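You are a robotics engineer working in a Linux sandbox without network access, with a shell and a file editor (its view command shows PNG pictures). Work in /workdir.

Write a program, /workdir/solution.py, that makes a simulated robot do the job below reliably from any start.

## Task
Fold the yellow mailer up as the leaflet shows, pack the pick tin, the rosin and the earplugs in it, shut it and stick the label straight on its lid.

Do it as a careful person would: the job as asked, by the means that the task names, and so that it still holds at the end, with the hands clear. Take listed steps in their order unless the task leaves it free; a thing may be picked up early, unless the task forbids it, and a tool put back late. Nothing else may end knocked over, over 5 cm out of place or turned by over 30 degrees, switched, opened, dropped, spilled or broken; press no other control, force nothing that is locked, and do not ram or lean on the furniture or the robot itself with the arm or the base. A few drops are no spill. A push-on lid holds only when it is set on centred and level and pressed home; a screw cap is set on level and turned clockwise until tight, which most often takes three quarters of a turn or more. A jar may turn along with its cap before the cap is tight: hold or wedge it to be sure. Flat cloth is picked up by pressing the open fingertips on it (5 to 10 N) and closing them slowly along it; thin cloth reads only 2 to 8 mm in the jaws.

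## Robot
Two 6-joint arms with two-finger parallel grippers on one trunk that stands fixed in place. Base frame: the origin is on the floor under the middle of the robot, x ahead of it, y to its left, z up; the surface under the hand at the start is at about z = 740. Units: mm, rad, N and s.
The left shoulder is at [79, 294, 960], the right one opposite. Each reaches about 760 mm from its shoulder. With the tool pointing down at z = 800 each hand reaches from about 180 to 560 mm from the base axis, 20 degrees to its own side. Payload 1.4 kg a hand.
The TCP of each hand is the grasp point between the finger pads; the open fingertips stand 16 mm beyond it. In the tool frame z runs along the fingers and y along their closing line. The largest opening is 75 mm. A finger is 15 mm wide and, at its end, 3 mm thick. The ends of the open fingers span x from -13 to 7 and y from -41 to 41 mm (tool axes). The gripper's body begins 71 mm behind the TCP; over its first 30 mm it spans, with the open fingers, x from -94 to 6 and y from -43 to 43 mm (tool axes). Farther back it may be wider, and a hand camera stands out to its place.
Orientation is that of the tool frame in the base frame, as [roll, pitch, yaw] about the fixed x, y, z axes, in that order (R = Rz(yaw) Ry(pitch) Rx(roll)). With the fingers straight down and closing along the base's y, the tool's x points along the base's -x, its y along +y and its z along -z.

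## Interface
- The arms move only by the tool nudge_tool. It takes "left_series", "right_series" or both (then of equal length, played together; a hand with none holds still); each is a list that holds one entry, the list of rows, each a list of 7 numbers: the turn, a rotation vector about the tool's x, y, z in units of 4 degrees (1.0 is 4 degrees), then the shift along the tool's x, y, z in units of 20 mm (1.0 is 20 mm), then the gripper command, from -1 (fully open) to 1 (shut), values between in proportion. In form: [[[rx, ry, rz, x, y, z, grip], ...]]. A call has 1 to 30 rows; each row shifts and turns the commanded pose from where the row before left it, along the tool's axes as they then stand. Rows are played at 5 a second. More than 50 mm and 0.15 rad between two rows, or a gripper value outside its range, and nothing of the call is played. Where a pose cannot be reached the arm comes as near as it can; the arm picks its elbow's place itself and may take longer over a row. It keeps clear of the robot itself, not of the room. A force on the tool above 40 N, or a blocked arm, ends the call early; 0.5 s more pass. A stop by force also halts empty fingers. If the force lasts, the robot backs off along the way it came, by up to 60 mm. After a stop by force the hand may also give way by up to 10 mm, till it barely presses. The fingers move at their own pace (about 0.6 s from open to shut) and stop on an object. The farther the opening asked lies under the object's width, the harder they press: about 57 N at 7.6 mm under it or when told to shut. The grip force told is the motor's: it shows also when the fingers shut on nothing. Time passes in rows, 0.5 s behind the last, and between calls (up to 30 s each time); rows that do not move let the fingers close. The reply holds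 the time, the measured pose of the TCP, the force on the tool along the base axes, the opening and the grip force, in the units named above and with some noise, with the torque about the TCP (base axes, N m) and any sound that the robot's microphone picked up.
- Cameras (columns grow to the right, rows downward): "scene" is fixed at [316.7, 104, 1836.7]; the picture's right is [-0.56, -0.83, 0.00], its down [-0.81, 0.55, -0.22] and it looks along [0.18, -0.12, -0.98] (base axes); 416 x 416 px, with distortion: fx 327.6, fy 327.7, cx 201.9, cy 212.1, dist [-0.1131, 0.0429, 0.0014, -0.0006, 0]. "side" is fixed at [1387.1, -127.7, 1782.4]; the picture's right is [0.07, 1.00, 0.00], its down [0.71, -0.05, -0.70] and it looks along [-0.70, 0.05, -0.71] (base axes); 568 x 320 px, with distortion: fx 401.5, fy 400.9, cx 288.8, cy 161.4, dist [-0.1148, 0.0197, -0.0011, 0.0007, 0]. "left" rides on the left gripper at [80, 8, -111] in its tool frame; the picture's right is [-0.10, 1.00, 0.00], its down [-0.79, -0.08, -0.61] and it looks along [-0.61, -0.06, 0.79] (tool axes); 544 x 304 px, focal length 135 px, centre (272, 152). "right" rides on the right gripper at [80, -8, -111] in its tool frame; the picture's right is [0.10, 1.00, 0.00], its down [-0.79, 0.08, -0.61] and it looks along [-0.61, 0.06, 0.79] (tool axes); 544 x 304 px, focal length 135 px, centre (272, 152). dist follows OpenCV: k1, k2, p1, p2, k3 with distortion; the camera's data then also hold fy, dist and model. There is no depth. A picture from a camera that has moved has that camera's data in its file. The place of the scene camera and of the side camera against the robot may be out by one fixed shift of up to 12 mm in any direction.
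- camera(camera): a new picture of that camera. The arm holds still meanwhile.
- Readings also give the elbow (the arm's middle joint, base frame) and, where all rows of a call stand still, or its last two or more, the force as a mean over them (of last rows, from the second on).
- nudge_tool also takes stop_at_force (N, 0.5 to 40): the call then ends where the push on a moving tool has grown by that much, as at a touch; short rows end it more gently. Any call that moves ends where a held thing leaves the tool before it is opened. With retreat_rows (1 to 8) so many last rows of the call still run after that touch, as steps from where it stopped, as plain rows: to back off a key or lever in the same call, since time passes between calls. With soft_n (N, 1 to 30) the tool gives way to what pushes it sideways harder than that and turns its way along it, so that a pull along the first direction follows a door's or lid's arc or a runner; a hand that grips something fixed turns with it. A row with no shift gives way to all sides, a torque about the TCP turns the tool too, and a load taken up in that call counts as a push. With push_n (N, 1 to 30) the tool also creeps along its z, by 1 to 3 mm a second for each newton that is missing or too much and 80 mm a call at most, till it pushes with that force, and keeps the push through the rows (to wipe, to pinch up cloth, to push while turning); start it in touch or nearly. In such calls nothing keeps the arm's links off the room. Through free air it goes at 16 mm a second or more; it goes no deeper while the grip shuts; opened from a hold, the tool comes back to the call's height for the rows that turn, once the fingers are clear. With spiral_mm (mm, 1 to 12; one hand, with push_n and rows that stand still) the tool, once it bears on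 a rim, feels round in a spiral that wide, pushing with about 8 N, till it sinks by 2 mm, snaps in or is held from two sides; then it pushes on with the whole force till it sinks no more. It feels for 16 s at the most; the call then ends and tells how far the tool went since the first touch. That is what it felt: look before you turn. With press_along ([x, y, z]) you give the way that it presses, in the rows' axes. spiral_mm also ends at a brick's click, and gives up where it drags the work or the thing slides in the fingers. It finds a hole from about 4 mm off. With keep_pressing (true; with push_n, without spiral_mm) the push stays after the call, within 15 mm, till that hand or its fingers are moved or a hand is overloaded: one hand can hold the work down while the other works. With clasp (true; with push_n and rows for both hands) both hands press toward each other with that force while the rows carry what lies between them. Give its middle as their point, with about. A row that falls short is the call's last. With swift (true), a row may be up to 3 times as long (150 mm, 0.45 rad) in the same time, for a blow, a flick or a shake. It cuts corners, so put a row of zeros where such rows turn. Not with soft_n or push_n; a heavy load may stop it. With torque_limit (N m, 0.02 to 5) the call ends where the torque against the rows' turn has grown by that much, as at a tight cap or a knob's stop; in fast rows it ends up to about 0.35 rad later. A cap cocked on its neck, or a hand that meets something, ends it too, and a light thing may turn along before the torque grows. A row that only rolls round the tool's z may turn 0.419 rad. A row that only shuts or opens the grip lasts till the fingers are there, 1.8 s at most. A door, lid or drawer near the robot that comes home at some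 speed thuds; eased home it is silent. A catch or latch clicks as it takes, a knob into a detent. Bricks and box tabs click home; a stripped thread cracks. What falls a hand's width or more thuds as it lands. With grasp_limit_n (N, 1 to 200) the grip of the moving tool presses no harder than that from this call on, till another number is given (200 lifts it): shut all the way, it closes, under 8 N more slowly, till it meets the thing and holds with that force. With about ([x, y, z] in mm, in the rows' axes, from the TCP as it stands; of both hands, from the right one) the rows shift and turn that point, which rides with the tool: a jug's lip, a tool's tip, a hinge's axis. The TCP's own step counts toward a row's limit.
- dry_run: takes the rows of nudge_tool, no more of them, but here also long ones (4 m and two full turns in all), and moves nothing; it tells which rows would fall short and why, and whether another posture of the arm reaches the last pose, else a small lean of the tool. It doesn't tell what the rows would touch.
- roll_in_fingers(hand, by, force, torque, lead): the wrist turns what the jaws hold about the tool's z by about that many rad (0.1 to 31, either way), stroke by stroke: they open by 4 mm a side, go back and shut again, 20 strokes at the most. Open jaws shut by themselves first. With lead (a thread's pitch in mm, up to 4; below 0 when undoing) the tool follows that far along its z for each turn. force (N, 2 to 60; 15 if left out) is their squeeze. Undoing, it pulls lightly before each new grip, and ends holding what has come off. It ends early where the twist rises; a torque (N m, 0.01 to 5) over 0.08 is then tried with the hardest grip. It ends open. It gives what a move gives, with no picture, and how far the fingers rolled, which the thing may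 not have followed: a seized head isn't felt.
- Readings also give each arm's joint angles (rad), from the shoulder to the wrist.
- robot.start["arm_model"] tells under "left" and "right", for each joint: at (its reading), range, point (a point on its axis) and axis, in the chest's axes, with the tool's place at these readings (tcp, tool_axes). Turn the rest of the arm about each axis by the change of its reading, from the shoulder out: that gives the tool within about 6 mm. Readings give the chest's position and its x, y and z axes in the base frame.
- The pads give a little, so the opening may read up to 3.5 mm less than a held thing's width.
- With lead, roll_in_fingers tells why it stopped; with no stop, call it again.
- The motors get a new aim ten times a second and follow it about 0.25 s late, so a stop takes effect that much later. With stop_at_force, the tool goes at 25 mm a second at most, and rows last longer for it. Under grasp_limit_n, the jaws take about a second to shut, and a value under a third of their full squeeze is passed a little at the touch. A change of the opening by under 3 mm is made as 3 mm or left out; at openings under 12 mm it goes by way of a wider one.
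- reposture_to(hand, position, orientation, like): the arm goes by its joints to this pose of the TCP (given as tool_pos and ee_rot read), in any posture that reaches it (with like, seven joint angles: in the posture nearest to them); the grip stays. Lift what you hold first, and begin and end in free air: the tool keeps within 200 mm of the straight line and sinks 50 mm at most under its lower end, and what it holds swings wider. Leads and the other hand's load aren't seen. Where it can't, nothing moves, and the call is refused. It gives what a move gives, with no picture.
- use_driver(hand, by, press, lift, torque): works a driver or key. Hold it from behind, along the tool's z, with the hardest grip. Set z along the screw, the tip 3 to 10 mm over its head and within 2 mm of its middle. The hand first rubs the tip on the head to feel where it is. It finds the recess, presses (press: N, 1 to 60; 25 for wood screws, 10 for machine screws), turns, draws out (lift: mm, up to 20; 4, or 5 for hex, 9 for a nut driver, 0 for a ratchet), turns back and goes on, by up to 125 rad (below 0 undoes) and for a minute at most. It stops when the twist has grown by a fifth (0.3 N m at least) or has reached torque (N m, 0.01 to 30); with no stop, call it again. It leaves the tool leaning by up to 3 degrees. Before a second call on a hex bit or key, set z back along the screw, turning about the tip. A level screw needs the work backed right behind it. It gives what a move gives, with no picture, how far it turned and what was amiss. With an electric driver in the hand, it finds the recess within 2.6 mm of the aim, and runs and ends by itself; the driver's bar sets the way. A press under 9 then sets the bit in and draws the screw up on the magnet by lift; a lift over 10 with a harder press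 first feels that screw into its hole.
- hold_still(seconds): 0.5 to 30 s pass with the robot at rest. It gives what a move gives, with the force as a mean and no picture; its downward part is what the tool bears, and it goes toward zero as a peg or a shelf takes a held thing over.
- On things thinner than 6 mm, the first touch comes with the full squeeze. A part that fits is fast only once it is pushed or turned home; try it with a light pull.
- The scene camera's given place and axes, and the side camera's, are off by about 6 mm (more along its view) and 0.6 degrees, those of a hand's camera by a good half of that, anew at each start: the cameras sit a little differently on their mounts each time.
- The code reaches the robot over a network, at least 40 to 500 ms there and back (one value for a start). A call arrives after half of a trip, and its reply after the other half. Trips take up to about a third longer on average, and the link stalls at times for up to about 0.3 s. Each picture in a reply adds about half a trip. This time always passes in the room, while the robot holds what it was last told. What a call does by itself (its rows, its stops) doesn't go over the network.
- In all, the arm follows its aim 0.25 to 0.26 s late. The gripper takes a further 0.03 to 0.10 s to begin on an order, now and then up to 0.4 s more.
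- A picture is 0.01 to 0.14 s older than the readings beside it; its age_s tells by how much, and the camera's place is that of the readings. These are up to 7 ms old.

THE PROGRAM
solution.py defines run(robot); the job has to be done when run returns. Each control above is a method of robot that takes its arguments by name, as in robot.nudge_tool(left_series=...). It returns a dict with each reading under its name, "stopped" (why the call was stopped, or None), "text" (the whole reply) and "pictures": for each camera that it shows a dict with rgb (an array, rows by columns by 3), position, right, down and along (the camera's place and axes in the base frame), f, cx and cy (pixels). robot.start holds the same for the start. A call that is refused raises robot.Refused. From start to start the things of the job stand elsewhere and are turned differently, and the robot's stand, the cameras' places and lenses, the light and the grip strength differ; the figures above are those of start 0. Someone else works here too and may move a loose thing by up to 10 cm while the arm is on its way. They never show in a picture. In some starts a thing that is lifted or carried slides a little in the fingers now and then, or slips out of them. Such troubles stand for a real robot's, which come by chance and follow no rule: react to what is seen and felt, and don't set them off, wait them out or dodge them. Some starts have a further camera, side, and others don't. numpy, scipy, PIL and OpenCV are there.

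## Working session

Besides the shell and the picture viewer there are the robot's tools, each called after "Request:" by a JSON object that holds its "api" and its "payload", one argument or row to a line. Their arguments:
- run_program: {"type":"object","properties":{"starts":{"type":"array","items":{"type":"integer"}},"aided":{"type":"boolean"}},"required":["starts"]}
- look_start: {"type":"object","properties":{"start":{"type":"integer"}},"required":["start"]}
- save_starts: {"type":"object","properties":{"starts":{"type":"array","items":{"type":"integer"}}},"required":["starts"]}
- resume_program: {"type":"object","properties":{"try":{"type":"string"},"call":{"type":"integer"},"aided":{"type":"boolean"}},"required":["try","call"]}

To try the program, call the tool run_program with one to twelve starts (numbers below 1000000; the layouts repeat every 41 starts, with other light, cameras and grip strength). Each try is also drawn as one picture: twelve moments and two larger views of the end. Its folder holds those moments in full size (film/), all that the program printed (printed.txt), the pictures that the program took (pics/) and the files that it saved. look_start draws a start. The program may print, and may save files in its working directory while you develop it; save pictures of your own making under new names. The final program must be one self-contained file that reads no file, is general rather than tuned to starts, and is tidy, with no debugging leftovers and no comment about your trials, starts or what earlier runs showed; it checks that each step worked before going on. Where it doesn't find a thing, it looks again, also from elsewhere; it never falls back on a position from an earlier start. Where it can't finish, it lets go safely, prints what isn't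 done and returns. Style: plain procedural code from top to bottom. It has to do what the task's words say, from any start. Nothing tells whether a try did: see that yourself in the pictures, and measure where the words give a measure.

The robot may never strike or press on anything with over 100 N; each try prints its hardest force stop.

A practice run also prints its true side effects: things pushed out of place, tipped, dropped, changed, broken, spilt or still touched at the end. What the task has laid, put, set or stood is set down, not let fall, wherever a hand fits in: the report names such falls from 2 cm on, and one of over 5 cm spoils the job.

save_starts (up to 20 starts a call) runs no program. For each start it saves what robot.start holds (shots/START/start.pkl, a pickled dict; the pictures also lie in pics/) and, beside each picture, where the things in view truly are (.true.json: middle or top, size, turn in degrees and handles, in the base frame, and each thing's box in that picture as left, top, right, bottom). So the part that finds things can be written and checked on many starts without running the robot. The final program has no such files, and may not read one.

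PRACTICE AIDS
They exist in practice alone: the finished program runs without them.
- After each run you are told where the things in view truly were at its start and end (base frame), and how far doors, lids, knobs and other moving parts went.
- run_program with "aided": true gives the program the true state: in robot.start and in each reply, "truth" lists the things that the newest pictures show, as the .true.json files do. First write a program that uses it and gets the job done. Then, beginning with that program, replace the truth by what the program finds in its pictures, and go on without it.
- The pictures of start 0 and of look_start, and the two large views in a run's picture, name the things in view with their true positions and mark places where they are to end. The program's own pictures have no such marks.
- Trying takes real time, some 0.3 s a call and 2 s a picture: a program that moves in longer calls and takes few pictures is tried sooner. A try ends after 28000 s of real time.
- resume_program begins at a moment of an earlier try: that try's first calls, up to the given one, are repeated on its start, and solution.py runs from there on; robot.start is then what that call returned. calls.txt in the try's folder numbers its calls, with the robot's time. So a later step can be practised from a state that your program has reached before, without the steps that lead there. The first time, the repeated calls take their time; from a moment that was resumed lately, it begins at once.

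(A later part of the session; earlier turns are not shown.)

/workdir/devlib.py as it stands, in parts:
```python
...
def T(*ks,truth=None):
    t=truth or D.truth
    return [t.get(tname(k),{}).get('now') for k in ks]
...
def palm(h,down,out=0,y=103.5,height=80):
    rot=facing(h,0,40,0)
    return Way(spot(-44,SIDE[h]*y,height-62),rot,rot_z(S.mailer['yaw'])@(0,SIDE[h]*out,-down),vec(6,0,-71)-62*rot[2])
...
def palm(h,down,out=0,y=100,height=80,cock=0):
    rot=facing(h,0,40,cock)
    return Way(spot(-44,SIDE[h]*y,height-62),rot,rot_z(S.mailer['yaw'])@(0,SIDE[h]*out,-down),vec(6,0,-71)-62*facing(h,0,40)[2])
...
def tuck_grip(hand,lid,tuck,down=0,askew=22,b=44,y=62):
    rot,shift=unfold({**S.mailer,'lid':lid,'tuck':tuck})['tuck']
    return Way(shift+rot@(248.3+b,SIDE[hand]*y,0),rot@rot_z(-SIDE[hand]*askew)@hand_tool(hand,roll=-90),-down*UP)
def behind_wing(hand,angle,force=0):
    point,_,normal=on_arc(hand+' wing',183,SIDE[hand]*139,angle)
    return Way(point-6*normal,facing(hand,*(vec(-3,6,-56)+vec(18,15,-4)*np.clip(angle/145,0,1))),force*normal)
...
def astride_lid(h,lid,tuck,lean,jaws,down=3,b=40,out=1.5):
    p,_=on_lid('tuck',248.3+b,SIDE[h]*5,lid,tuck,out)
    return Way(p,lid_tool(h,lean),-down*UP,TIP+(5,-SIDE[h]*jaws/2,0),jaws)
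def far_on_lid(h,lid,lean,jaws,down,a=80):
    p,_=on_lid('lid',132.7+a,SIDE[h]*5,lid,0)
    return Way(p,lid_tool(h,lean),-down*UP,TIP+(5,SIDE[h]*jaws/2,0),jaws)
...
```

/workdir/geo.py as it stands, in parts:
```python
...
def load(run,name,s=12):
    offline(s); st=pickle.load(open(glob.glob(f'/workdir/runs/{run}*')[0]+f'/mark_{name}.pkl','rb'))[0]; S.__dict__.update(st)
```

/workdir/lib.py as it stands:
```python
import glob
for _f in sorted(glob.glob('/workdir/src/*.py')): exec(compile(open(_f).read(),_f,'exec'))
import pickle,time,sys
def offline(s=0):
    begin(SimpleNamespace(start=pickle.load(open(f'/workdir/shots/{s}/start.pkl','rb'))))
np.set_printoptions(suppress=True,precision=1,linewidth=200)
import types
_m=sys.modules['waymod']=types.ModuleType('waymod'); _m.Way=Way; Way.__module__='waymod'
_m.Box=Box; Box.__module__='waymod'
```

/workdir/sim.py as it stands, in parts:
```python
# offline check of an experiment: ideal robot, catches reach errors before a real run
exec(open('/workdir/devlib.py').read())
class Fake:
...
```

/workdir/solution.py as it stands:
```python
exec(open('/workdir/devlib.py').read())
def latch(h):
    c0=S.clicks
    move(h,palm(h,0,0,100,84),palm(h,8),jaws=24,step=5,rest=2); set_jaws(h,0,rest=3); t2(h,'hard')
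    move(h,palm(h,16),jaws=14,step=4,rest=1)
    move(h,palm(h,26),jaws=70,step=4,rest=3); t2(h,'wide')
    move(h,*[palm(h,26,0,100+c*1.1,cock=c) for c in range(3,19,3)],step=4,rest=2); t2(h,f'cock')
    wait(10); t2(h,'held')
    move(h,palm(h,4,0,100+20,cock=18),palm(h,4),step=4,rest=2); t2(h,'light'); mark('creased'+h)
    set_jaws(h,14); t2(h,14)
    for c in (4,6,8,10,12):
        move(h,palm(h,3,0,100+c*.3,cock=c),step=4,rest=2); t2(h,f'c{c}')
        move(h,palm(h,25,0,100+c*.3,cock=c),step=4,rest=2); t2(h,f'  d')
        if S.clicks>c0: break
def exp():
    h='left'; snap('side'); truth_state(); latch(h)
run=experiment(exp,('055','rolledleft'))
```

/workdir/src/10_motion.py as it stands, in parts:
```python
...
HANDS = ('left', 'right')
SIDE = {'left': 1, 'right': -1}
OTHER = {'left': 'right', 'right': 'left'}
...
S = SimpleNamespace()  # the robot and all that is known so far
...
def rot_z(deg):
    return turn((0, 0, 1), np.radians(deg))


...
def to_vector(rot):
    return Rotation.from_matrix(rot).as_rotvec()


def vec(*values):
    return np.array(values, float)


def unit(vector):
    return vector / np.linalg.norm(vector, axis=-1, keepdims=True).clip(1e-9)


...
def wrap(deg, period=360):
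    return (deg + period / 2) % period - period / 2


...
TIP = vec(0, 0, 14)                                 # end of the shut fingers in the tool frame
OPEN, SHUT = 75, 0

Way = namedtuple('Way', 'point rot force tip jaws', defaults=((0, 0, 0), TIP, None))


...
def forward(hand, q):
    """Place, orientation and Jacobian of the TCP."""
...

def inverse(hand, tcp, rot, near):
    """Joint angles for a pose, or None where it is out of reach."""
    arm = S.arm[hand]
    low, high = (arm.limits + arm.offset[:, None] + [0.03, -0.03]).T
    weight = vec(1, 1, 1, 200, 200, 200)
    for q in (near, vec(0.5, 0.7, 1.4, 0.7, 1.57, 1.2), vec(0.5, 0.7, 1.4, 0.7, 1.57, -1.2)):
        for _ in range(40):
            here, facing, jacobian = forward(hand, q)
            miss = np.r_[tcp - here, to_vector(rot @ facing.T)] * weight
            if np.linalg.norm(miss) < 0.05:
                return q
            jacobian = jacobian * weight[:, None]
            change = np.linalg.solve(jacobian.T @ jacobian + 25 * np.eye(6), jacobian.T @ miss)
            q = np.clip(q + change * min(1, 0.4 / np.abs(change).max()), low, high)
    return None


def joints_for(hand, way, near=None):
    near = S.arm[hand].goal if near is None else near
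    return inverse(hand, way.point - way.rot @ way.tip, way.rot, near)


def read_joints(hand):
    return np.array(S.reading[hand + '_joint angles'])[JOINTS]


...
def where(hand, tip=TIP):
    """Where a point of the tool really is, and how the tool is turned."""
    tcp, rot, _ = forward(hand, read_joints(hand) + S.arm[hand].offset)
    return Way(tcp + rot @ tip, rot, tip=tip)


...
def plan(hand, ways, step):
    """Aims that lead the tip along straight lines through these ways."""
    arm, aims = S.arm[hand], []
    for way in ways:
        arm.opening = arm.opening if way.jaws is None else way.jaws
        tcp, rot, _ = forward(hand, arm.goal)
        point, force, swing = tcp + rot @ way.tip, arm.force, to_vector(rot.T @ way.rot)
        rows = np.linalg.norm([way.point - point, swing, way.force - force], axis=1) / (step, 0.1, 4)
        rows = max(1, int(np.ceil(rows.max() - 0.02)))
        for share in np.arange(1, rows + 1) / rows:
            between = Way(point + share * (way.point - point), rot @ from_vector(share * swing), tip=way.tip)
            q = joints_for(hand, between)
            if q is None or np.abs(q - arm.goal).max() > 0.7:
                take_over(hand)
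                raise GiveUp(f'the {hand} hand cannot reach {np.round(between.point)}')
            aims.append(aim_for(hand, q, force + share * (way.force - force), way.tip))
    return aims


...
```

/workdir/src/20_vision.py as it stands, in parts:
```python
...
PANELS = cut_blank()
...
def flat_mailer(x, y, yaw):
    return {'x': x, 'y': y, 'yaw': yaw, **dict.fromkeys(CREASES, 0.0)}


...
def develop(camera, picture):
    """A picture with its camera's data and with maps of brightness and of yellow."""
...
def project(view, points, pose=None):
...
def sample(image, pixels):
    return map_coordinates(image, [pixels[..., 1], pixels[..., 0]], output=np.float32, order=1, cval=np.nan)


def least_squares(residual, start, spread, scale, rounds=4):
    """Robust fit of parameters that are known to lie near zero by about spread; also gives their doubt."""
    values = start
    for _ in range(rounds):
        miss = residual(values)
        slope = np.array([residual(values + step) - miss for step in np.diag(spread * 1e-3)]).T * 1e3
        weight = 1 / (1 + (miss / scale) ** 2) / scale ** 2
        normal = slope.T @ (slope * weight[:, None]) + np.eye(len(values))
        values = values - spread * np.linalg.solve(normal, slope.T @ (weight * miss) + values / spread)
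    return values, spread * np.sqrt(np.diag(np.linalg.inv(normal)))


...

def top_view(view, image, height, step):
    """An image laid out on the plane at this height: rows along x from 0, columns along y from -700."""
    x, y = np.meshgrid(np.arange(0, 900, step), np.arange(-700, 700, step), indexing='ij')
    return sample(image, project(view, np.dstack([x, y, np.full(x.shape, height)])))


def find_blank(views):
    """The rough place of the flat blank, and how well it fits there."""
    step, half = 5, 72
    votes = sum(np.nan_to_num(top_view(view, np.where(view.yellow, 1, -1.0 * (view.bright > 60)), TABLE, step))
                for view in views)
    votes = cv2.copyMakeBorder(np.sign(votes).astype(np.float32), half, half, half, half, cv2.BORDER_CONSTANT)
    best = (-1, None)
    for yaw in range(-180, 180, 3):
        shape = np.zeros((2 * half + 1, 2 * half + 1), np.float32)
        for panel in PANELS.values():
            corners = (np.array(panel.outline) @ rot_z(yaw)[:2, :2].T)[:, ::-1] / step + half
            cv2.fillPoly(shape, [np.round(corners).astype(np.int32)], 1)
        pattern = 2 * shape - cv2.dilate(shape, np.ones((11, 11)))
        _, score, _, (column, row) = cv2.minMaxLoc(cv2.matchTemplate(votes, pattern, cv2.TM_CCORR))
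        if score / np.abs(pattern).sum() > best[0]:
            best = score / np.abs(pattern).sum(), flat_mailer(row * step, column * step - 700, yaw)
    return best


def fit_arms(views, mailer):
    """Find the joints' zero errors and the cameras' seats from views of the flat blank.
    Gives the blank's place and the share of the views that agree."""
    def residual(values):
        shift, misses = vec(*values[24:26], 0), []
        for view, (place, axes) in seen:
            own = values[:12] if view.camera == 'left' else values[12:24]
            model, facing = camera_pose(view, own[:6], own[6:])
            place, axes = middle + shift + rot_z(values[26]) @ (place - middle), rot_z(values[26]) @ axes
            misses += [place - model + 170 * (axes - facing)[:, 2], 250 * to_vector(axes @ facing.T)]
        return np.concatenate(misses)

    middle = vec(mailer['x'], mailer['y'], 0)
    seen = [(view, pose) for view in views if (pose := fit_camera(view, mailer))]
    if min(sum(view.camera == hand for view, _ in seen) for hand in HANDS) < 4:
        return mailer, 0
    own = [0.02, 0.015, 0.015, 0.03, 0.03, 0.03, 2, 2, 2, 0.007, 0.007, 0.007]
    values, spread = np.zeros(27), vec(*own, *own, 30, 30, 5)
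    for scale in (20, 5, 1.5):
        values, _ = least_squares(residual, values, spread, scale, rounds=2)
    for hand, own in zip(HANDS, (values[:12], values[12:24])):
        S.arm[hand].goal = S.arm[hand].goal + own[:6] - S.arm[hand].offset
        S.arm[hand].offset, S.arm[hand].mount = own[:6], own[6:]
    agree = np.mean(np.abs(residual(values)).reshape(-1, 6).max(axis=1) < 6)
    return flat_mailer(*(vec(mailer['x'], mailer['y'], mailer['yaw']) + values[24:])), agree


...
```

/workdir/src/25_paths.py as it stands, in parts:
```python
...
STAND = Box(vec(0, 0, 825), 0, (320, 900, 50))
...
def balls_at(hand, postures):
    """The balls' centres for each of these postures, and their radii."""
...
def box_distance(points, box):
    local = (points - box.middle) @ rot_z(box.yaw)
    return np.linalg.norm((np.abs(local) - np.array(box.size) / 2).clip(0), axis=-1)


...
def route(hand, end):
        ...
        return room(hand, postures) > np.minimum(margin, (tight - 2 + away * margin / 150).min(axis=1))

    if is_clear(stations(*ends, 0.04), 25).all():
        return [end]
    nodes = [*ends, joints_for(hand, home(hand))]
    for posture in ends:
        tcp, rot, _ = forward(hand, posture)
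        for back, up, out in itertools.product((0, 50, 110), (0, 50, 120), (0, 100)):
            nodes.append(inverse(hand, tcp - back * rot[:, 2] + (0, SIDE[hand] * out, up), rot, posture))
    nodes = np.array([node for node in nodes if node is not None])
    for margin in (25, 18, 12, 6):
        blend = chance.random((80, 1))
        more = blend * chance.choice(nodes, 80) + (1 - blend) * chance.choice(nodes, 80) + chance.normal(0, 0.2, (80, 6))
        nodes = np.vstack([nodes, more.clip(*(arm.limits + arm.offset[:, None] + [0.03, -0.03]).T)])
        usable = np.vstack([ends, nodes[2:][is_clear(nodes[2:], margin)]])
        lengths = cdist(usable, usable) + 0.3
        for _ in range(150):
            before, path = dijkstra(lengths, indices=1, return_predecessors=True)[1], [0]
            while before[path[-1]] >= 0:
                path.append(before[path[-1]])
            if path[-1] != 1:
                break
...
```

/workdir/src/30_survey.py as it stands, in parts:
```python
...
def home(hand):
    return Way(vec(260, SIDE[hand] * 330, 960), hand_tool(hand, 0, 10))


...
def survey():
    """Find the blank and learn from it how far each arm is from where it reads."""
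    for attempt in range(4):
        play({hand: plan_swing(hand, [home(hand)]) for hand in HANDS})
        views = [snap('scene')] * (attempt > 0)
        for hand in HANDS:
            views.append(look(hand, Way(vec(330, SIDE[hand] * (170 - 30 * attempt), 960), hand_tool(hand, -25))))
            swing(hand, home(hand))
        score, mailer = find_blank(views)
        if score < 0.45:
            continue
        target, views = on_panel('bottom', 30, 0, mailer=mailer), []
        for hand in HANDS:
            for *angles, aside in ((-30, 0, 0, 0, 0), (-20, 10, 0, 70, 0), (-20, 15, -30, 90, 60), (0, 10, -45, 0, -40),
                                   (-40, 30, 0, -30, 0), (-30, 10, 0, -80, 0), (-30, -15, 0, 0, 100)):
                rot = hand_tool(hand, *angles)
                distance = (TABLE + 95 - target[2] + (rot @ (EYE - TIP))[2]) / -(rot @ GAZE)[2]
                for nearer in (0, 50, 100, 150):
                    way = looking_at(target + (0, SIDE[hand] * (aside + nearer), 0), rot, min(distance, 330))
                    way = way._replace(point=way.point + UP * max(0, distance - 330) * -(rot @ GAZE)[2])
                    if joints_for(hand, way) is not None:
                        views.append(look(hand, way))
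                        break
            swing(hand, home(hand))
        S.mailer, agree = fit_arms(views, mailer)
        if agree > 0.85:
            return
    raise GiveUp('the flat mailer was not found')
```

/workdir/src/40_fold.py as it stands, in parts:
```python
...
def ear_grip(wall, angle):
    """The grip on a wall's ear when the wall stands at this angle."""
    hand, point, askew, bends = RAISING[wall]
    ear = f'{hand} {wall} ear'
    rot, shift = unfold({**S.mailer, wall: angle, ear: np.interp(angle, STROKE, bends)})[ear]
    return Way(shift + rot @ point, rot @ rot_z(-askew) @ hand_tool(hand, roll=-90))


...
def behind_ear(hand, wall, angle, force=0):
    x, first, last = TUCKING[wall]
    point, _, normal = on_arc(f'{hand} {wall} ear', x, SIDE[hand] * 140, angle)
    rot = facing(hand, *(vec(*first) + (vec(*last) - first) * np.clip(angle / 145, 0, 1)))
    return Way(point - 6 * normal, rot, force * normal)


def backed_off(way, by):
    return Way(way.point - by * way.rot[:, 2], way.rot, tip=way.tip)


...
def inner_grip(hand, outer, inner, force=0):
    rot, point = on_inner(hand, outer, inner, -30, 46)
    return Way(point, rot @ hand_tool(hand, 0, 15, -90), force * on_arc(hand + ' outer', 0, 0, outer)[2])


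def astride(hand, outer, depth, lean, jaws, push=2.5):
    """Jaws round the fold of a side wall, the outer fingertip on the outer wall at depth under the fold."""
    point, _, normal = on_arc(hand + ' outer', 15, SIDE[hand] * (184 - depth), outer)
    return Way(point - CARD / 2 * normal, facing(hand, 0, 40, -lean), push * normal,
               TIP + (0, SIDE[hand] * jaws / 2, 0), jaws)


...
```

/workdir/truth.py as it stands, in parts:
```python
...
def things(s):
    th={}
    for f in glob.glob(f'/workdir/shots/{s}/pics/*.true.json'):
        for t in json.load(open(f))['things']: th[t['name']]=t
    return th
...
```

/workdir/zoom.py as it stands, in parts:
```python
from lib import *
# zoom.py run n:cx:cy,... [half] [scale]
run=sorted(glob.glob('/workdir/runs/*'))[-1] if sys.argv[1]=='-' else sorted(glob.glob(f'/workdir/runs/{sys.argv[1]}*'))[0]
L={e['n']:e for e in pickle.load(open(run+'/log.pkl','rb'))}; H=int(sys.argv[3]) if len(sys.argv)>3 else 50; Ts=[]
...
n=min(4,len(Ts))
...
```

View /workdir/v/m.png

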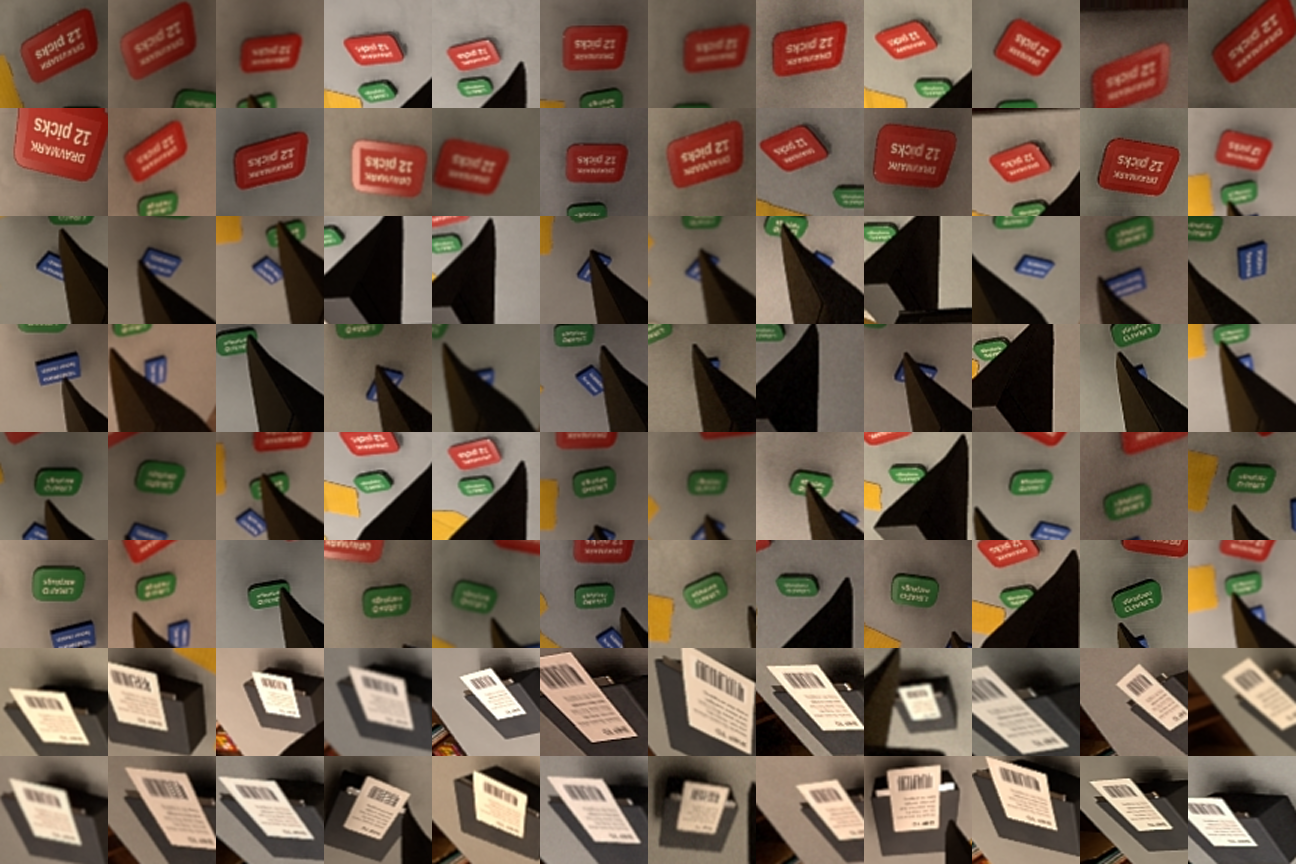

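```bash
cd /workdir && cat > maps.py <<'E'
exec(open('/workdir/devlib.py').read())
offline(12)
def ok(h,W):
    q=joints_for(h,home(h))
    for w in W:
        q=joints_for(h,w,q)
        if q is None: return False
        c,r=balls_at(h,q)
        if (box_distance(c,STAND)-r).min()<0: return False
    return True
def fresh(x,y,yaw,**k): S.mailer=flat_mailer(x,y,yaw); S.mailer.update({a.replace('_',' '):b for a,b in k.items()})
ST={}
for wall in('back','front'): ST[wall]=lambda wall=wall:ok(RAISING[wall][0],[backed_off(ear_grip(wall,0),50)]+[ear_grip(wall,a) for a in(0,50,100,125,146)]+[backed_off(ear_grip(wall,90),45)])
def ears(h):
    S.mailer.update(front=84,back=84)
    return all(ok(h,[backed_off(behind_ear(h,w,-22),45)]+[behind_ear(h,w,a) for a in(-22,60,110,148)]) for w in('back','front'))
def side(h):
    return ok(h,[backed_off(inner_grip(h,0,56),50),inner_grip(h,0,56),inner_grip(h,45,38),inner_grip(h,90,20),backed_off(inner_grip(h,55,40),45)]) and ok(h,[backed_off(astride(h,48,28,58,54),80),astride(h,90,28,58,54),astride(h,90,58,0,27),palm(h,0,cock=14),palm(h,0,height=175)])
def wings(h):
    S.mailer.update(back=88); o=OTHER[h]
    return ok(h,[backed_off(behind_wing(h,-24),45)]+[behind_wing(h,a) for a in(-24,60,110,150)]) and ok(o,[backed_off(tuck_grip(o,0,0),55),tuck_grip(o,0,0)])
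def lid(h):
    S.mailer.update(back=88)
    return ok(h,[tuck_grip(h,-.17*a,a) for a in(0,50,96)]) and ok(h,[astride_lid(h,0,46,0,70,out=25),astride_lid(h,10,120,0,70),astride_lid(h,64,120,30,36),far_on_lid(h,90,15,74,3)])
for h in HANDS:
    for f in(ears,side,wings,lid): ST[f.__name__+h[0]]=lambda f=f,h=h:f(h)
YAWS=range(-25,40,5)
for name,f in ST.items():
    print(name)
    for y in(-40,30,100):
        out=[]
        for x in(320,345,370,395,420):
            g=[]
            for yaw in YAWS:
                fresh(x,y,yaw); g.append(f())
            a=[w for w,k in zip(YAWS,g) if k]; out.append(f'{x}:'+(f'{a[0]}..{a[-1]}'+('*' if len(a)!=(a[-1]-a[0])//5+1 else '') if a else '-'))
        print('   y',y,' '.join(f'{o:13}' for o in out))
E
time python maps.py; python - <<'E'
exec(open('/workdir/lib.py').read())
TH=pickle.load(open('v/things.pkl','rb'))
out=[]
for s in range(40):
    offline(s); v=develop('scene',S.reading['pictures']['scene']); t=TH[s]
    im=np.nan_to_num(top_view(v,v.rgb[...,1],TABLE,4))[160:175].mean(0); y=np.arange(-700,700,4); b=im>0.55*np.median(im[100:250])
    left=y[np.where(b)[0][-1]]; l=t['label']; a=np.radians(l['yaw']+90); c=np.array(l['centre'][:2])+38*np.array([np.cos(a),np.sin(a)]); ym=c[1]+60*abs(np.cos(a))+60*abs(np.sin(a))
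    out.append((int(max(ym+330,-40)),int(left),int(t['yellow mailer']['centre'][0]),int(max(t[k]['centre'][1] for k in('rosin','earplugs','pick tin')))))
print(sorted(out))
E
```

```text
back
   y -40 320:5..5      345:10..10    370:10..15    395:15..20    420:20..25   
   y 30 320:10..10    345:10..10    370:15..15    395:20..20    420:20..25   
   y 100 320:-         345:20..20    370:20..20    395:25..25    420:25..25   
front
   y -40 320:-         345:25..25    370:20..20    395:15..15    420:10..15   
   y 30 320:30..30    345:25..25    370:20..25    395:20..20    420:20..20   
   y 100 320:35..35    345:30..30    370:-         395:-         420:-        
earsl
   y -40 320:-         345:-         370:-         395:-         420:0..15    
   y 30 320:-         345:-         370:-         395:-         420:-        
   y 100 320:-         345:-         370:-         395:-         420:-        
sidel
   y -40 320:-25..-15  345:-25..-5   370:-25..0    395:-25..5    420:-25..10  
   y 30 320:-25..-15  345:-25..-5   370:-25..0    395:-25..5    420:-25..10  
   y 100 320:-25..-15  345:-25..-5   370:-25..0    395:-25..5    420:-25..15  
wingsl
   y -40 320:-20..5    345:-15..5    370:-15..0    395:-10..0    420:-5..0    
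   y 30 320:-15..15   345:-10..10   370:-10..10   395:-5..10    420:-5..5    
   y 100 320:-5..15    345:-5..20    370:0..15     395:0..10     420:5..10    
lidl
   y -40 320:-25..5    345:-20..10   370:-10..35   395:-5..35    420:0..35    
   y 30 320:-15..0    345:-15..5    370:-10..10   395:-10..15   420:-5..30   
   y 100 320:-5..5     345:-5..10    370:0..10     395:0..15     420:0..25    
earsr
   y -40 320:-         345:-         370:-         395:-         420:-        
   y 30 320:-         345:-         370:-         395:-         420:-15..0   
   y 100 320:-         345:10..10    370:0..5      395:-10..5    420:-15..0   
sider
   y -40 320:15..35    345:5..35     370:0..35     395:-5..35    420:-10..30  
   y 30 320:15..35    345:5..35     370:0..35     395:-5..35    420:-10..35  
   y 100 320:15..35    345:5..35     370:0..35     395:0..35     420:5..35    
wingsr
   y -40 320:-15..15   345:-15..10   370:-10..10   395:-10..5    420:-5..0    
   y 30 320:-5..20    345:-5..15    370:-5..10    395:0..10     420:0..5     
   y 100 320:10..20    345:10..15    370:10..15    395:10..10    420:-        
lidr
   y -40 320:0..15     345:-5..10    370:-10..10   395:-15..10   420:-25..5   
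   y 30 320:0..20     345:-10..20   370:-20..15   395:-25..5    420:-25..0   
   y 100 320:-25..15   345:-25..10   370:-25..5    395:-25..0    420:-25..-10 
[(-40, 400, 311, 212), (-40, 416, 416, 276), (-40, 436, 464, 224), (-40, 444, 372, 245), (-40, 464, 444, 246), (-40, 472, 280, 288), (-40, 472, 324, 308), (-40, 472, 380, 278), (-40, 476, 329, 293), (-40, 476, 426, 255), (-40, 476, 446, 254), (-40, 480, 342, 249), (-40, 484, 459, 251), (-40, 508, 402, 307), (-40, 516, 322, 336), (-40, 520, 409, 303), (-40, 524, 342, 343), (-40, 532, 320, 317), (-40, 532, 445, 324), (-40, 536, 343, 276), (-35, 516, 435, 354), (-28, 520, 432, 304), (-11, 524, 404, 328), (-10, 572, 334, 393), (-6, 564, 419, 400), (-5, 516, 301, 312), (-2, 588, 381, 356), (7, 512, 307, 281), (11, 572, 319, 358), (20, 572, 391, 343), (26, 580, 441, 333), (28, 576, 447, 338), (31, 548, 425, 346), (31, 576, 334, 374), (38, 552, 363, 370), (45, 568, 366, 395), (47, 636, 368, 436), (50, 572, 339, 402), (78, 612, 372, 444), (98, 588, 444, 385)]
real	0m35.822s
user	0m35.982s
sys	0m0.028s
```

```bash
cd /workdir && python - <<'E'
import re
p='src/10_motion.py'; s=open(p).read()
a=s.index('def inverse('); b=s.index('def read_joints')
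s=s[:a]+'''def joint_range(hand):
    arm = S.arm[hand]
    return (arm.limits + arm.offset[:, None] + [0.03, -0.03]).T


def joints_for(hand, way, near=None, slack=SLACK):
    """Joint angles that put the tip at its point, with the tool turned as asked or at most slack degrees
    otherwise; None where there are none."""
    low, high = joint_range(hand)
    best = slack, None
    for q in (S.arm[hand].goal if near is None else near, *POSTURES):
        for count in range(40):
            tcp, rot, jacobian = forward(hand, q)
            miss, twist = way.point - tcp - rot @ way.tip, to_vector(way.rot @ rot.T)
            weight = 200 if count < 8 else 25
            jacobian = np.vstack([jacobian[:3] + np.cross(jacobian[3:].T, rot @ way.tip).T, weight * jacobian[3:]])
            for _ in range(2):
                change = np.linalg.solve(jacobian.T @ jacobian + 25 * np.eye(6), jacobian.T @ np.r_[miss, weight * twist])
                jacobian[:, ((q <= low) & (change < 0)) | ((q >= high) & (change > 0))] = 0
            if np.abs(change).max() < 2e-4 and (count > 8 or np.linalg.norm(twist) < 1e-3):
                break
            q = np.clip(q + change * min(1, 0.4 / np.abs(change).max()), low, high)
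        askew = np.degrees(np.linalg.norm(twist))
        if np.linalg.norm(miss) < 1.5 and askew < best[0]:
            best = askew, q
            if near is not None or askew < 1:
                break
    return best[1]


'''+s[b:]
s=s.replace("OPEN, SHUT = 75, 0\n","OPEN, SHUT = 75, 0\nSLACK = 15                                          # degrees that the tool may be off where a joint is at its end\nPOSTURES = vec(0.5, 0.7, 1.4, 0.7, 1.57, 1.2), vec(0.5, 0.7, 1.4, 0.7, 1.57, -1.2)\n")
s=s.replace("q = joints_for(hand, between)","q = joints_for(hand, between, arm.goal)")
s=s.replace("""        point, force, swing = tcp + rot @ way.tip,""","""        point, force, swing = tcp + rot @ way.tip,""")
open(p,'w').write(s)
p='src/25_paths.py'; s=open(p).read()
s=s.replace("nodes.append(inverse(hand, tcp - back * rot[:, 2] + (0, SIDE[hand] * out, up), rot, posture))","point = tcp + rot @ TIP - back * rot[:, 2] + (0, SIDE[hand] * out, up)\n            nodes.append(joints_for(hand, Way(point, rot), posture))")
s=s.replace("more.clip(*(arm.limits + arm.offset[:, None] + [0.03, -0.03]).T)","more.clip(*joint_range(hand))")
open(p,'w').write(s)
p='src/30_survey.py'; s=open(p).read()
s=s.replace("if joints_for(hand, way) is not None:","if joints_for(hand, way, slack=1) is not None:")
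open(p,'w').write(s)
E
cat > maps.py <<'E'
exec(open('/workdir/devlib.py').read())
offline(12)
def ok(h,W):
    q=joints_for(h,W[0],slack=40); out=[]
    for w in W:
        q=joints_for(h,w,q,40)
        if q is None: return [(99,0,'')]
        c,r=balls_at(h,q); lo,hi=joint_range(h); e=np.degrees(np.linalg.norm(to_vector(forward(h,q)[1].T@w.rot)))
        out.append((e,(box_distance(c,STAND)-r).min(),''.join(str(i+1) for i in range(6) if q[i]<=lo[i] or q[i]>=hi[i])))
    return out
def fresh(x,y,yaw,**k): S.mailer=flat_mailer(x,y,yaw); S.mailer.update({a.replace('_',' '):b for a,b in k.items()})
ST={}
for wall in('back','front'): ST[wall]=lambda wall=wall:ok(RAISING[wall][0],[backed_off(ear_grip(wall,0),50)]+[ear_grip(wall,a) for a in(0,50,100,125,146)]+[backed_off(ear_grip(wall,90),45)])
def earsb(h,w='back'):
    S.mailer.update(front=84,back=84)
    return ok(h,[backed_off(behind_ear(h,w,-22),45)]+[behind_ear(h,w,a) for a in(-22,60,110,148)])
def earsf(h): return earsb(h,'front')
def lift(h):
    return ok(h,[backed_off(inner_grip(h,0,56),50),inner_grip(h,0,56),inner_grip(h,45,38),inner_grip(h,90,20),backed_off(inner_grip(h,55,40),45)])
def roll(h): return ok(h,[backed_off(astride(h,48,28,58,54),80),astride(h,48,28,58,54),astride(h,90,28,58,54),astride(h,90,58,0,27),palm(h,0,cock=14),palm(h,0,height=175)])
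def wings(h):
    S.mailer.update(back=88); o=OTHER[h]
    return ok(h,[backed_off(behind_wing(h,-24),45)]+[behind_wing(h,a) for a in(-24,60,110,150)])+ok(o,[backed_off(tuck_grip(o,0,0),55),tuck_grip(o,0,0)])
def lid(h):
    S.mailer.update(back=88)
    return ok(h,[tuck_grip(h,-.17*a,a) for a in(0,50,96)])+ok(h,[astride_lid(h,0,46,0,70,out=25),astride_lid(h,10,120,0,70),astride_lid(h,64,120,30,36),far_on_lid(h,90,15,74,3)])
for h in HANDS:
    for f in(earsb,earsf,lift,roll,wings,lid): ST[f.__name__+h[0]]=lambda f=f,h=h:f(h)
def show(name,xs,ys,yaws):
    print(name,' yaws',yaws)
    for y in ys:
        for x in xs:
            out=[]
            for yaw in yaws:
                fresh(x,y,yaw); r=ST[name](); i=int(np.argmax([a[0] for a in r])); j=int(np.argmin([a[1] for a in r]))
                out.append((f'{r[i][0]:.0f}@{i}j{r[i][2]}' if r[i][0]>1 else '.')+(f' s{r[j][1]:.0f}@{j}' if r[j][1]<10 else ''))
            print('  ',x,y,' '.join(f'{o:16}' for o in out))
if __name__=='__main__':
    show('back',(345,385),(0,100),(5,12,19,26)); show('front',(345,385,420),(0,100),(12,19,26,33))
    for n in('earsbl','earsbr','earsfl','earsfr','liftl','liftr','rolll','rollr'): show(n,(380,415),(0,100),(-8,0,8))
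E
time python maps.py
```

```text
back  yaws (5, 12, 19, 26)
   345 0 2@0j4            .                5@5j4            10@5j34         
   385 0 9@0j4            .                .                4@5j4           
   345 100 12@5j6           6@5j6            .                8@5j3           
   385 100 14@0j4           8@0j4            .                .               
front  yaws (12, 19, 26, 33)
   345 0 1@5j6 s-22@0     . s-22@0         . s7@0           5@6j4           
   385 0 . s-22@0         .                3@6j4            11@6j4          
   420 0 .                .                8@6j4            15@6j4          
   345 100 14@5j6 s-22@0    8@5j6 s-22@0     3@5j6 s7@0       .               
   385 100 12@5j6 s-22@0    7@5j6            2@5j6            6@6j4           
   420 100 11@5j6           6@5j46           5@5j46           11@6j4          
earsbl  yaws (-8, 0, 8)
   380 0 4@0j4            .                .               
   415 0 10@0j            .                .               
   380 100 11@0j4           4@0j4            .               
   415 100 16@0j4           8@0j4            .               
earsbr  yaws (-8, 0, 8)
   380 0 .                .                4@0j4           
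   415 0 .                .                10@0j           
   380 100 .                .                1@0j            
   415 100 .                .                36@3j3          
earsfl  yaws (-8, 0, 8)
   380 0 .                7@0j3            11@0j3 s2@0     
   415 0 .                .                5@0j3           
   380 100 2@0j6            2@1j3 s9@0       11@1j3 s2@0     
   415 100 .                .                6@0j3           
earsfr  yaws (-8, 0, 8)
   380 0 11@0j3 s2@0      7@0j3            .               
   415 0 5@0j3            .                .               
   380 100 . s-8@0          . s8@0           .               
   415 100 .                .                .               
liftl  yaws (-8, 0, 8)
   380 0 .                .                .               
   415 0 .                .                .               
   380 100 .                .                .               
   415 100 .                .                .               
liftr  yaws (-8, 0, 8)
   380 0 .                .                .               
   415 0 .                .                .               
   380 100 .                .                .               
   415 100 2@3j4            .                .               
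rolll  yaws (-8, 0, 8)
   380 0 .                .                5@0j3 s2@0      
   415 0 .                .                .               
   380 100 .                .                . s-8@0         
   415 100 .                .                .               
rollr  yaws (-8, 0, 8)
   380 0 5@0j3 s2@0       .                .               
   415 0 .                .                .               
   380 100 . s-8@0          .                .               
   415 100 .                .                .               
real	0m2.111s
user	0m2.280s
sys	0m0.036s
```

```bash
cd /workdir && for r in 040 042 043 055; do echo "#### $r"; tail -n +2 runs/${r}_start12/solution.py | grep -n "hold\|slide\|ear(\|upright(\|pry(" | cut -c1-260; done; python - <<'E'
exec(open('/workdir/maps.py').read().split("if __name__")[0])
for n in('wingsl','wingsr','lidl'): show(n,(365,390,410),(0,50,100),(-6,0,6,12))
E
```

```text
#### 040
1:def ear(h,wall,top=148):
3:    w=behind_ear(h,wall,a0-22); travel(h,backed_off(w,45),SHUT); move(h,w,step=12,rest=1); snap(h); rep(h,'at',w.point,ks=ks)
5:        W=[behind_ear(h,wall,a,1.5) for a in A]; move(h,*W,step=10,rest=2); snap(h); rep(h,A[-1],W[-1].point,ks=ks)
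7:    W=[behind_ear(h,wall,a,0) for a in np.arange(top-10,64,-12)]; move(h,*W,backed_off(W[-1],50),step=15); snap(h); rep(h,'off',ks=ks); P(TM()); sync()
10:    slide(400,0,0,{h:(0,SIDE[h]*225,3) for h in HANDS})
15:        hold(o,spot(-5,SIDE[o]*30,3),facing(o,-90,30),12,SHUT); rep(o,'hold'); mark('held'+h)
17:        ear(h,'back'); ear(h,'front')
#### 042
3:    travel(h,home(h)); hold(o,spot(-5,SIDE[o]*40,3),facing(o,-90,32),20,SHUT)
5:    see(h,LK(),('front','back')); ear(h,'front'); mark('eared'); upright(h,'back'); upright(h,'front'); mark('ready')
8:    pry(h,h+' inner',-5,SIDE[h]*257,R,tip,50,116,bend=1.6); see(h,LK(),(h+' inner',)); P(T(*ks)); mark('pried')
#### 043
5:    upright(h,'back'); upright(h,'front'); mark('ready')
8:    pry(h,h+' inner',-5,SIDE[h]*257,R,tip,50,116,bend=1.6); see(h,LK(),(h+' inner',)); P(T(*ks)); mark('pried')
#### 055
7:    pry(o,o+' inner',-5,SIDE[o]*257,R,lowest_corner(R,SIDE[o]*25),50,100,bend=1.6); D.verbose=0; tell(o,'pried',side_keys(o)); snap(o); sync(); assume(right_inner=50); mark('pried')
wingsl  yaws (-6, 0, 6, 12)
   365 0 .                .                .                2@5j4           
   390 0 .                .                .                4@5j4           
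   410 0 .                .                .                5@5j4           
   365 50 .                .                .                .               
   390 50 .                .                .                .               
   410 50 1@0j4            .                .                2@5j4           
   365 100 1@0j4            .                .                .               
   390 100 3@0j4            .                .                .               
   410 100 5@0j4            .                .                .               
wingsr  yaws (-6, 0, 6, 12)
   365 0 .                .                .                .               
   390 0 .                .                .                1@0j4           
   410 0 .                .                .                4@0j4           
   365 50 2@5j4            .                .                .               
   390 50 4@5j4            .                .                .               
   410 50 5@5j4            .                .                2@0j            
   365 100 8@5j4            4@5j4            .                .               
   390 100 9@5j4            4@5j4            .                .               
   410 100 10@5j4           5@5j4            .                2@0j            
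lidl  yaws (-6, 0, 6, 12)
   365 0 .                .                .                .               
   390 0 .                .                .                .               
   410 0 .                .                .                .               
   365 50 .                .                .                .               
   390 50 .                .                .                .               
   410 50 .                .                .                .               
   365 100 .                .                .                .               
   390 100 2@0j4            .                .                .               
   410 100 3@0j4            .                .                .               
```

```bash
cd /workdir && python - <<'E'
p='src/20_vision.py'; s=open(p).read()
a=s.index('def top_view('); b=s.index('def fit_arms')
s=s[:a]+'''def top_view(view, image, height, step):
    """An image laid out on the plane at this height: rows along x from 0, columns along y from -700."""
    x, y = np.meshgrid(np.arange(0, 900, step), np.arange(-700, 700, step), indexing='ij')
    return sample(image, project(view, np.dstack([x, y, np.full(x.shape, height)])))


def best_place(votes, step, outlines, yaws, border):
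    """Where in a top view a shape has most votes for it and most against in the border around it.
    outlines gives its polygons for a yaw. Gives the score, up to 1, and x, y and yaw."""
    best = (-1, 0, 0, 0)
    for yaw in yaws:
        polygons = outlines(yaw)
        half = int((max(np.abs(polygon).max() for polygon in polygons) + border) / step) + 2
        shape = np.zeros((2 * half + 1, 2 * half + 1), np.float32)
        for polygon in polygons:
            cv2.fillPoly(shape, [np.round(polygon[:, 1::-1] / step + half).astype(np.int32)], 1)
        pattern = 2 * shape - cv2.dilate(shape, np.ones((2 * border // step + 1,) * 2))
        padded = cv2.copyMakeBorder(votes.astype(np.float32), half, half, half, half, cv2.BORDER_CONSTANT)
        _, score, _, (column, row) = cv2.minMaxLoc(cv2.matchTemplate(padded, pattern, cv2.TM_CCORR))
        best = max(best, (score / np.abs(pattern).sum(), row * step, column * step - 700, yaw))
    return best


def yellow_votes(view):
    return np.nan_to_num(top_view(view, np.where(view.yellow, 1, -1.0 * (view.bright > 60)), TABLE, 5))


def find_blank(views):
    """The rough place of the flat blank, and how well it fits there."""
    def outlines(yaw):
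        return [np.array(panel.outline) @ rot_z(yaw)[:2, :2].T for panel in PANELS.values()]

    score, *place = best_place(np.sign(sum(map(yellow_votes, views))), 5, outlines, range(-180, 180, 3), 25)
    return score, flat_mailer(*place)


'''+s[b:]
open(p,'w').write(s)
E
cat > src/35_things.py <<'E'


# ---------------------------------------------------------------- the things to pack and the label

ITEMS = {'rosin': (72, 44, 16), 'earplugs': (74, 46, 17), 'pick tin': (95, 57, 16)}
LABEL, FEEDER = (90, 64, 0), (124, 124, 76)
LABEL_HEIGHT = 75


def tint(view, name):
    """How much each pixel has of a thing's colour, and which pixels are of that colour."""
    red, green, blue = np.moveaxis(view.rgb, 2, 0)
    if name == 'label':
        return blue, blue > 1.15 * np.median(blue[blue > 45])
    own, rest, share = {'pick tin': (red, np.maximum(green, blue), 0.45), 'earplugs': (green, np.maximum(red, blue), 0.2),
                        'rosin': (blue, np.maximum(red, green), 0.2)}[name]
    return own - rest, own - rest > share * own + 6


def corners_of(box):
    """The corners of a box's top."""
    signs = np.array([(1, 1, 1), (-1, 1, 1), (-1, -1, 1), (1, -1, 1)])
    return box.middle + signs * box.size / 2 @ rot_z(box.yaw).T


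def fit_top(views, name, box):
    """Fit a thing's top to the edges of its colour. Gives the fit and the share of its edges that agree."""
    def moved(change):
        return Box(box.middle + (*change[:2], 0), box.yaw + change[2], box.size)

    def edge_points(change, along=0.0):
        corners, shares = corners_of(moved(change)), np.linspace(0.2, 0.8, 10)[:, None, None] + along
        return (corners + shares * (np.roll(corners, -1, axis=0) - corners)).reshape(-1, 3)

    def match(view, reach):
        pixels, (amount, has) = project(view, edge_points(change)), tint(view, name)
        normals = unit(project(view, edge_points(change, 0.01)) - pixels)[:, ::-1] * (1, -1)
        normals *= np.sign(((pixels - pixels.mean(axis=0)) * normals).sum(axis=1))[:, None]
        steps = np.arange(-reach - 1, reach + 1.1, 0.5)
        lines = pixels[:, None] + normals[:, None] * steps[:, None]
        amount, has = sample(amount, lines), sample(has, lines) > 0.5
        fall = np.nan_to_num(amount[:, :-4] - amount[:, 4:]).clip(0) * has[:, :-4]
        shift, strength = peak(fall, steps[2:-2], reach)
        return pixels + normals * shift[:, None], normals * (strength > 8)[:, None]

    def residual(change):
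        return np.concatenate([((project(view, edge_points(change)) - pixels) * normals).sum(axis=1)
                               for view, (pixels, normals) in zip(views, matches)])

    change = np.zeros(3)
    for reach in (6, 4, 2.5, 2):
        matches = [match(view, reach) for view in views]
        change, _ = least_squares(residual, change, vec(10, 10, 10), reach / 3, rounds=2)
    found = np.concatenate([normals.any(axis=1) for _, normals in matches])
    return moved(change), (found & (np.abs(residual(change)) < 1.2)).reshape(len(views), -1).mean(axis=1).max()


def find_thing(views, name, floor=TABLE):
    """A thing as these views show it, lying at this height, or None."""
    def outlines(yaw):
        return [corners_of(Box(np.zeros(3), yaw, size))]

    size = LABEL if name == 'label' else ITEMS[name]
    votes = np.sign(sum(np.nan_to_num(top_view(view, np.where(tint(view, name)[1], 2, -1.0), floor + size[2], 3))
                        for view in views))
    score, x, y, yaw = best_place(votes, 3, outlines, range(-90, 90, 6), 9)
    box, agree = fit_top(views, name, Box(vec(x, y, floor + size[2] / 2), yaw, size))
    return box._replace(yaw=wrap(box.yaw, 180)) if score > 0.45 and agree > 0.6 else None
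E
python - <<'E'
p='/workdir/src/20_vision.py'; s=open(p).read()
s=s.replace('''def least_squares(''','''def peak(strength, steps, reach):
    """For each line of samples, where its strongest edge lies, and how strong it is."""
    best = (strength / (1 + (steps / reach) ** 2)).argmax(axis=1)
    weight = strength ** 2 * (np.abs(np.arange(len(steps)) - best[:, None]) <= 2)
    return (weight * steps).sum(axis=1) / (weight.sum(axis=1) + 1e-9), strength[np.arange(len(best)), best]


def least_squares(''')
open(p,'w').write(s)
E
cat > t.py <<'E'
exec(open('/workdir/lib.py').read())
TH=pickle.load(open('v/things.pkl','rb')); t0=time.time()
for k in ('pick tin','rosin','earplugs','label'):
    out=[]
    for s in range(40):
        offline(s); t=TH[s].get(k); h='right' if k=='label' else 'left'
        v=develop(h,S.reading['pictures'][h]); b=find_thing([v],k,TABLE+75*(k=='label'))
        out.append('-' if b is None else f"{np.linalg.norm(b.middle[:2]-t['centre'][:2]):.0f}/{wrap(b.yaw-t['yaw']-90*(k=='label'),180):.0f}")
    print(k,' '.join(out))
print(time.time()-t0)
E
python t.py
```

```text
pick tin 8/-0 13/1 3/0 12/-3 24/5 7/0 19/-5 8/3 29/-1 8/4 28/-5 16/1 323/-75 21/0 3/0 - 22/-1 3/-2 299/83 26/-4 9/0 7/-1 9/-0 21/0 - 12/6 43/0 9/0 15/-5 22/2 5/3 17/2 11/-1 21/2 33/-1 13/-0 7/-3 422/-84 11/3 5/-4
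rosin - 21/2 - - - - - - - 17/3 - 24/0 20/0 - - - - 6/-2 - - - - - - - 31/7 59/-1 - 27/-4 15/4 - 14/1 - - - - 17/-1 5/-4 26/2 -
earplugs 9/0 15/-0 - 15/-1 18/-3 8/1 11/-5 6/1 37/-6 10/3 25/-4 17/0 16/-1 - 2/3 17/-2 20/-1 2/-2 - 27/-7 11/-0 18/23 9/0 25/2 32/1 15/4 - 11/8 16/-5 - 10/3 12/1 14/-1 - 36/-3 15/3 9/-4 6/-4 16/2 -
label 469/11 - 23/1 9/1 23/-0 14/0 18/-1 15/-1 5/-1 - 550/52 41/1 - 17/2 2/2 5/-3 24/1 5/0 2/7 36/1 12/-5 21/-5 7/-0 - 33/6 600/-5 - - - 29/4 8/3 580/63 16/-1 28/0 13/-1 7/-2 13/2 23/1 23/3 18/3
8.715490341186523
```

```bash
cd /workdir && python - <<'E'
p='src/35_things.py'; s=open(p).read()
a=s.index('def find_thing(')
s=s[:a]+'''def find_thing(views, name, near, within):
    """A thing as these views show it, or None. It is sought within so far of a place on what it lies on."""
    def votes_of(view):
        has = top_view(view, tint(view, name)[1], height, 3) > 0.5
        has = cv2.morphologyEx(has.astype(np.uint8), cv2.MORPH_CLOSE, np.ones((6, 6)))
        bright = top_view(view, view.bright, height, 3) / np.median(view.bright[view.bright > 45])
        return np.where(has, 2, -1.0 * (bright < 0.7 if name == 'label' else bright > 0.45))

    def outlines(yaw):
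        return [corners_of(Box(np.zeros(3), yaw, size))]

    size = LABEL if name == 'label' else ITEMS[name]
    height, votes = near[2] + size[2], None
    votes = np.sign(sum(map(votes_of, views)))
    rows, columns = np.indices(votes.shape)
    votes[np.hypot(3 * rows - near[0], 3 * columns - 700 - near[1]) > within + 60] = 0
    score, x, y, yaw = best_place(votes, 3, outlines, range(-90, 90, 6), 12)
    box, agree = fit_top(views, name, Box(vec(x, y, height - size[2] / 2), yaw, size))
    S.dbg = score, agree
    return box._replace(yaw=wrap(box.yaw, 180)) if score > 0.62 and agree > 0.6 else None
'''
s=s.replace("height, votes = near[2] + size[2], None","height = near[2] + size[2]")
open(p,'w').write(s)
E
cat > t.py <<'E'
exec(open('/workdir/lib.py').read())
TH=pickle.load(open('v/things.pkl','rb')); t0=time.time()
for k in ('pick tin','earplugs','label'):
    out=[]
    for s in range(40):
        offline(s); t=TH[s].get(k); h='right' if k=='label' else 'left'
        v=develop(h,S.reading['pictures'][h]); b=find_thing([v],k,vec(390,-420,815) if k=='label' else vec(390,300,740),260)
        out.append(('-' if b is None else f"{np.linalg.norm(b.middle[:2]-t['centre'][:2]):.0f}")+f'({S.dbg[0]*10:.0f},{S.dbg[1]*10:.0f})')
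    print(k,' '.join(out))
print(time.time()-t0)
E
python t.py
```

```text
pick tin 8(9,10) 13(9,10) 3(9,10) 12(9,10) 24(8,9) 7(9,10) 19(9,10) 8(9,10) 29(8,10) 8(9,10) 28(8,8) 16(9,10) 17(7,6) 21(9,10) 3(9,10) -(7,5) 22(8,6) 3(9,10) 6(9,10) 26(9,10) 9(8,10) 7(9,10) 9(9,10) 21(8,10) -(7,6) 12(9,10) 43(7,7) 9(8,10) 15(9,10) 22(9,10) 5(9,10) 16(9,9) 11(9,10) 21(8,10) 33(9,10) 13(8,10) 7(9,10) -(5,7) 11(8,8) 5(9,10)
earplugs 9(8,10) 15(8,7) -(5,6) 15(8,10) 19(8,10) 8(7,10) -(6,8) 6(6,8) -(6,7) 10(8,10) -(5,9) 17(8,10) 16(8,10) -(5,7) 2(7,8) 17(7,10) -(6,8) 2(8,10) -(6,4) 27(8,10) 11(7,7) -(4,8) 9(8,10) -(5,9) 32(7,10) 15(7,9) -(3,0) -(6,6) -(6,10) -(4,5) 10(8,10) 12(8,8) 15(8,8) -(5,7) 36(7,9) -(6,7) -(6,10) 6(9,10) -(6,10) -(5,6)
label -(7,5) 34(7,6) -(6,10) 9(8,10) -(5,4) 14(8,7) 19(7,8) 15(8,10) -(6,8) -(7,4) -(6,7) 41(6,7) 14(8,6) 17(7,8) 2(7,10) 5(8,10) 24(8,10) 5(7,10) 2(8,8) 36(6,9) 12(7,10) 21(8,10) 7(8,10) -(6,7) -(6,10) 32(7,9) -(6,5) -(7,6) -(7,5) -(6,10) 8(7,8) -(6,8) 16(8,10) 28(7,9) 13(8,10) -(6,10) 13(7,10) 23(7,8) 23(8,9) 18(7,10)
8.045757293701172
```

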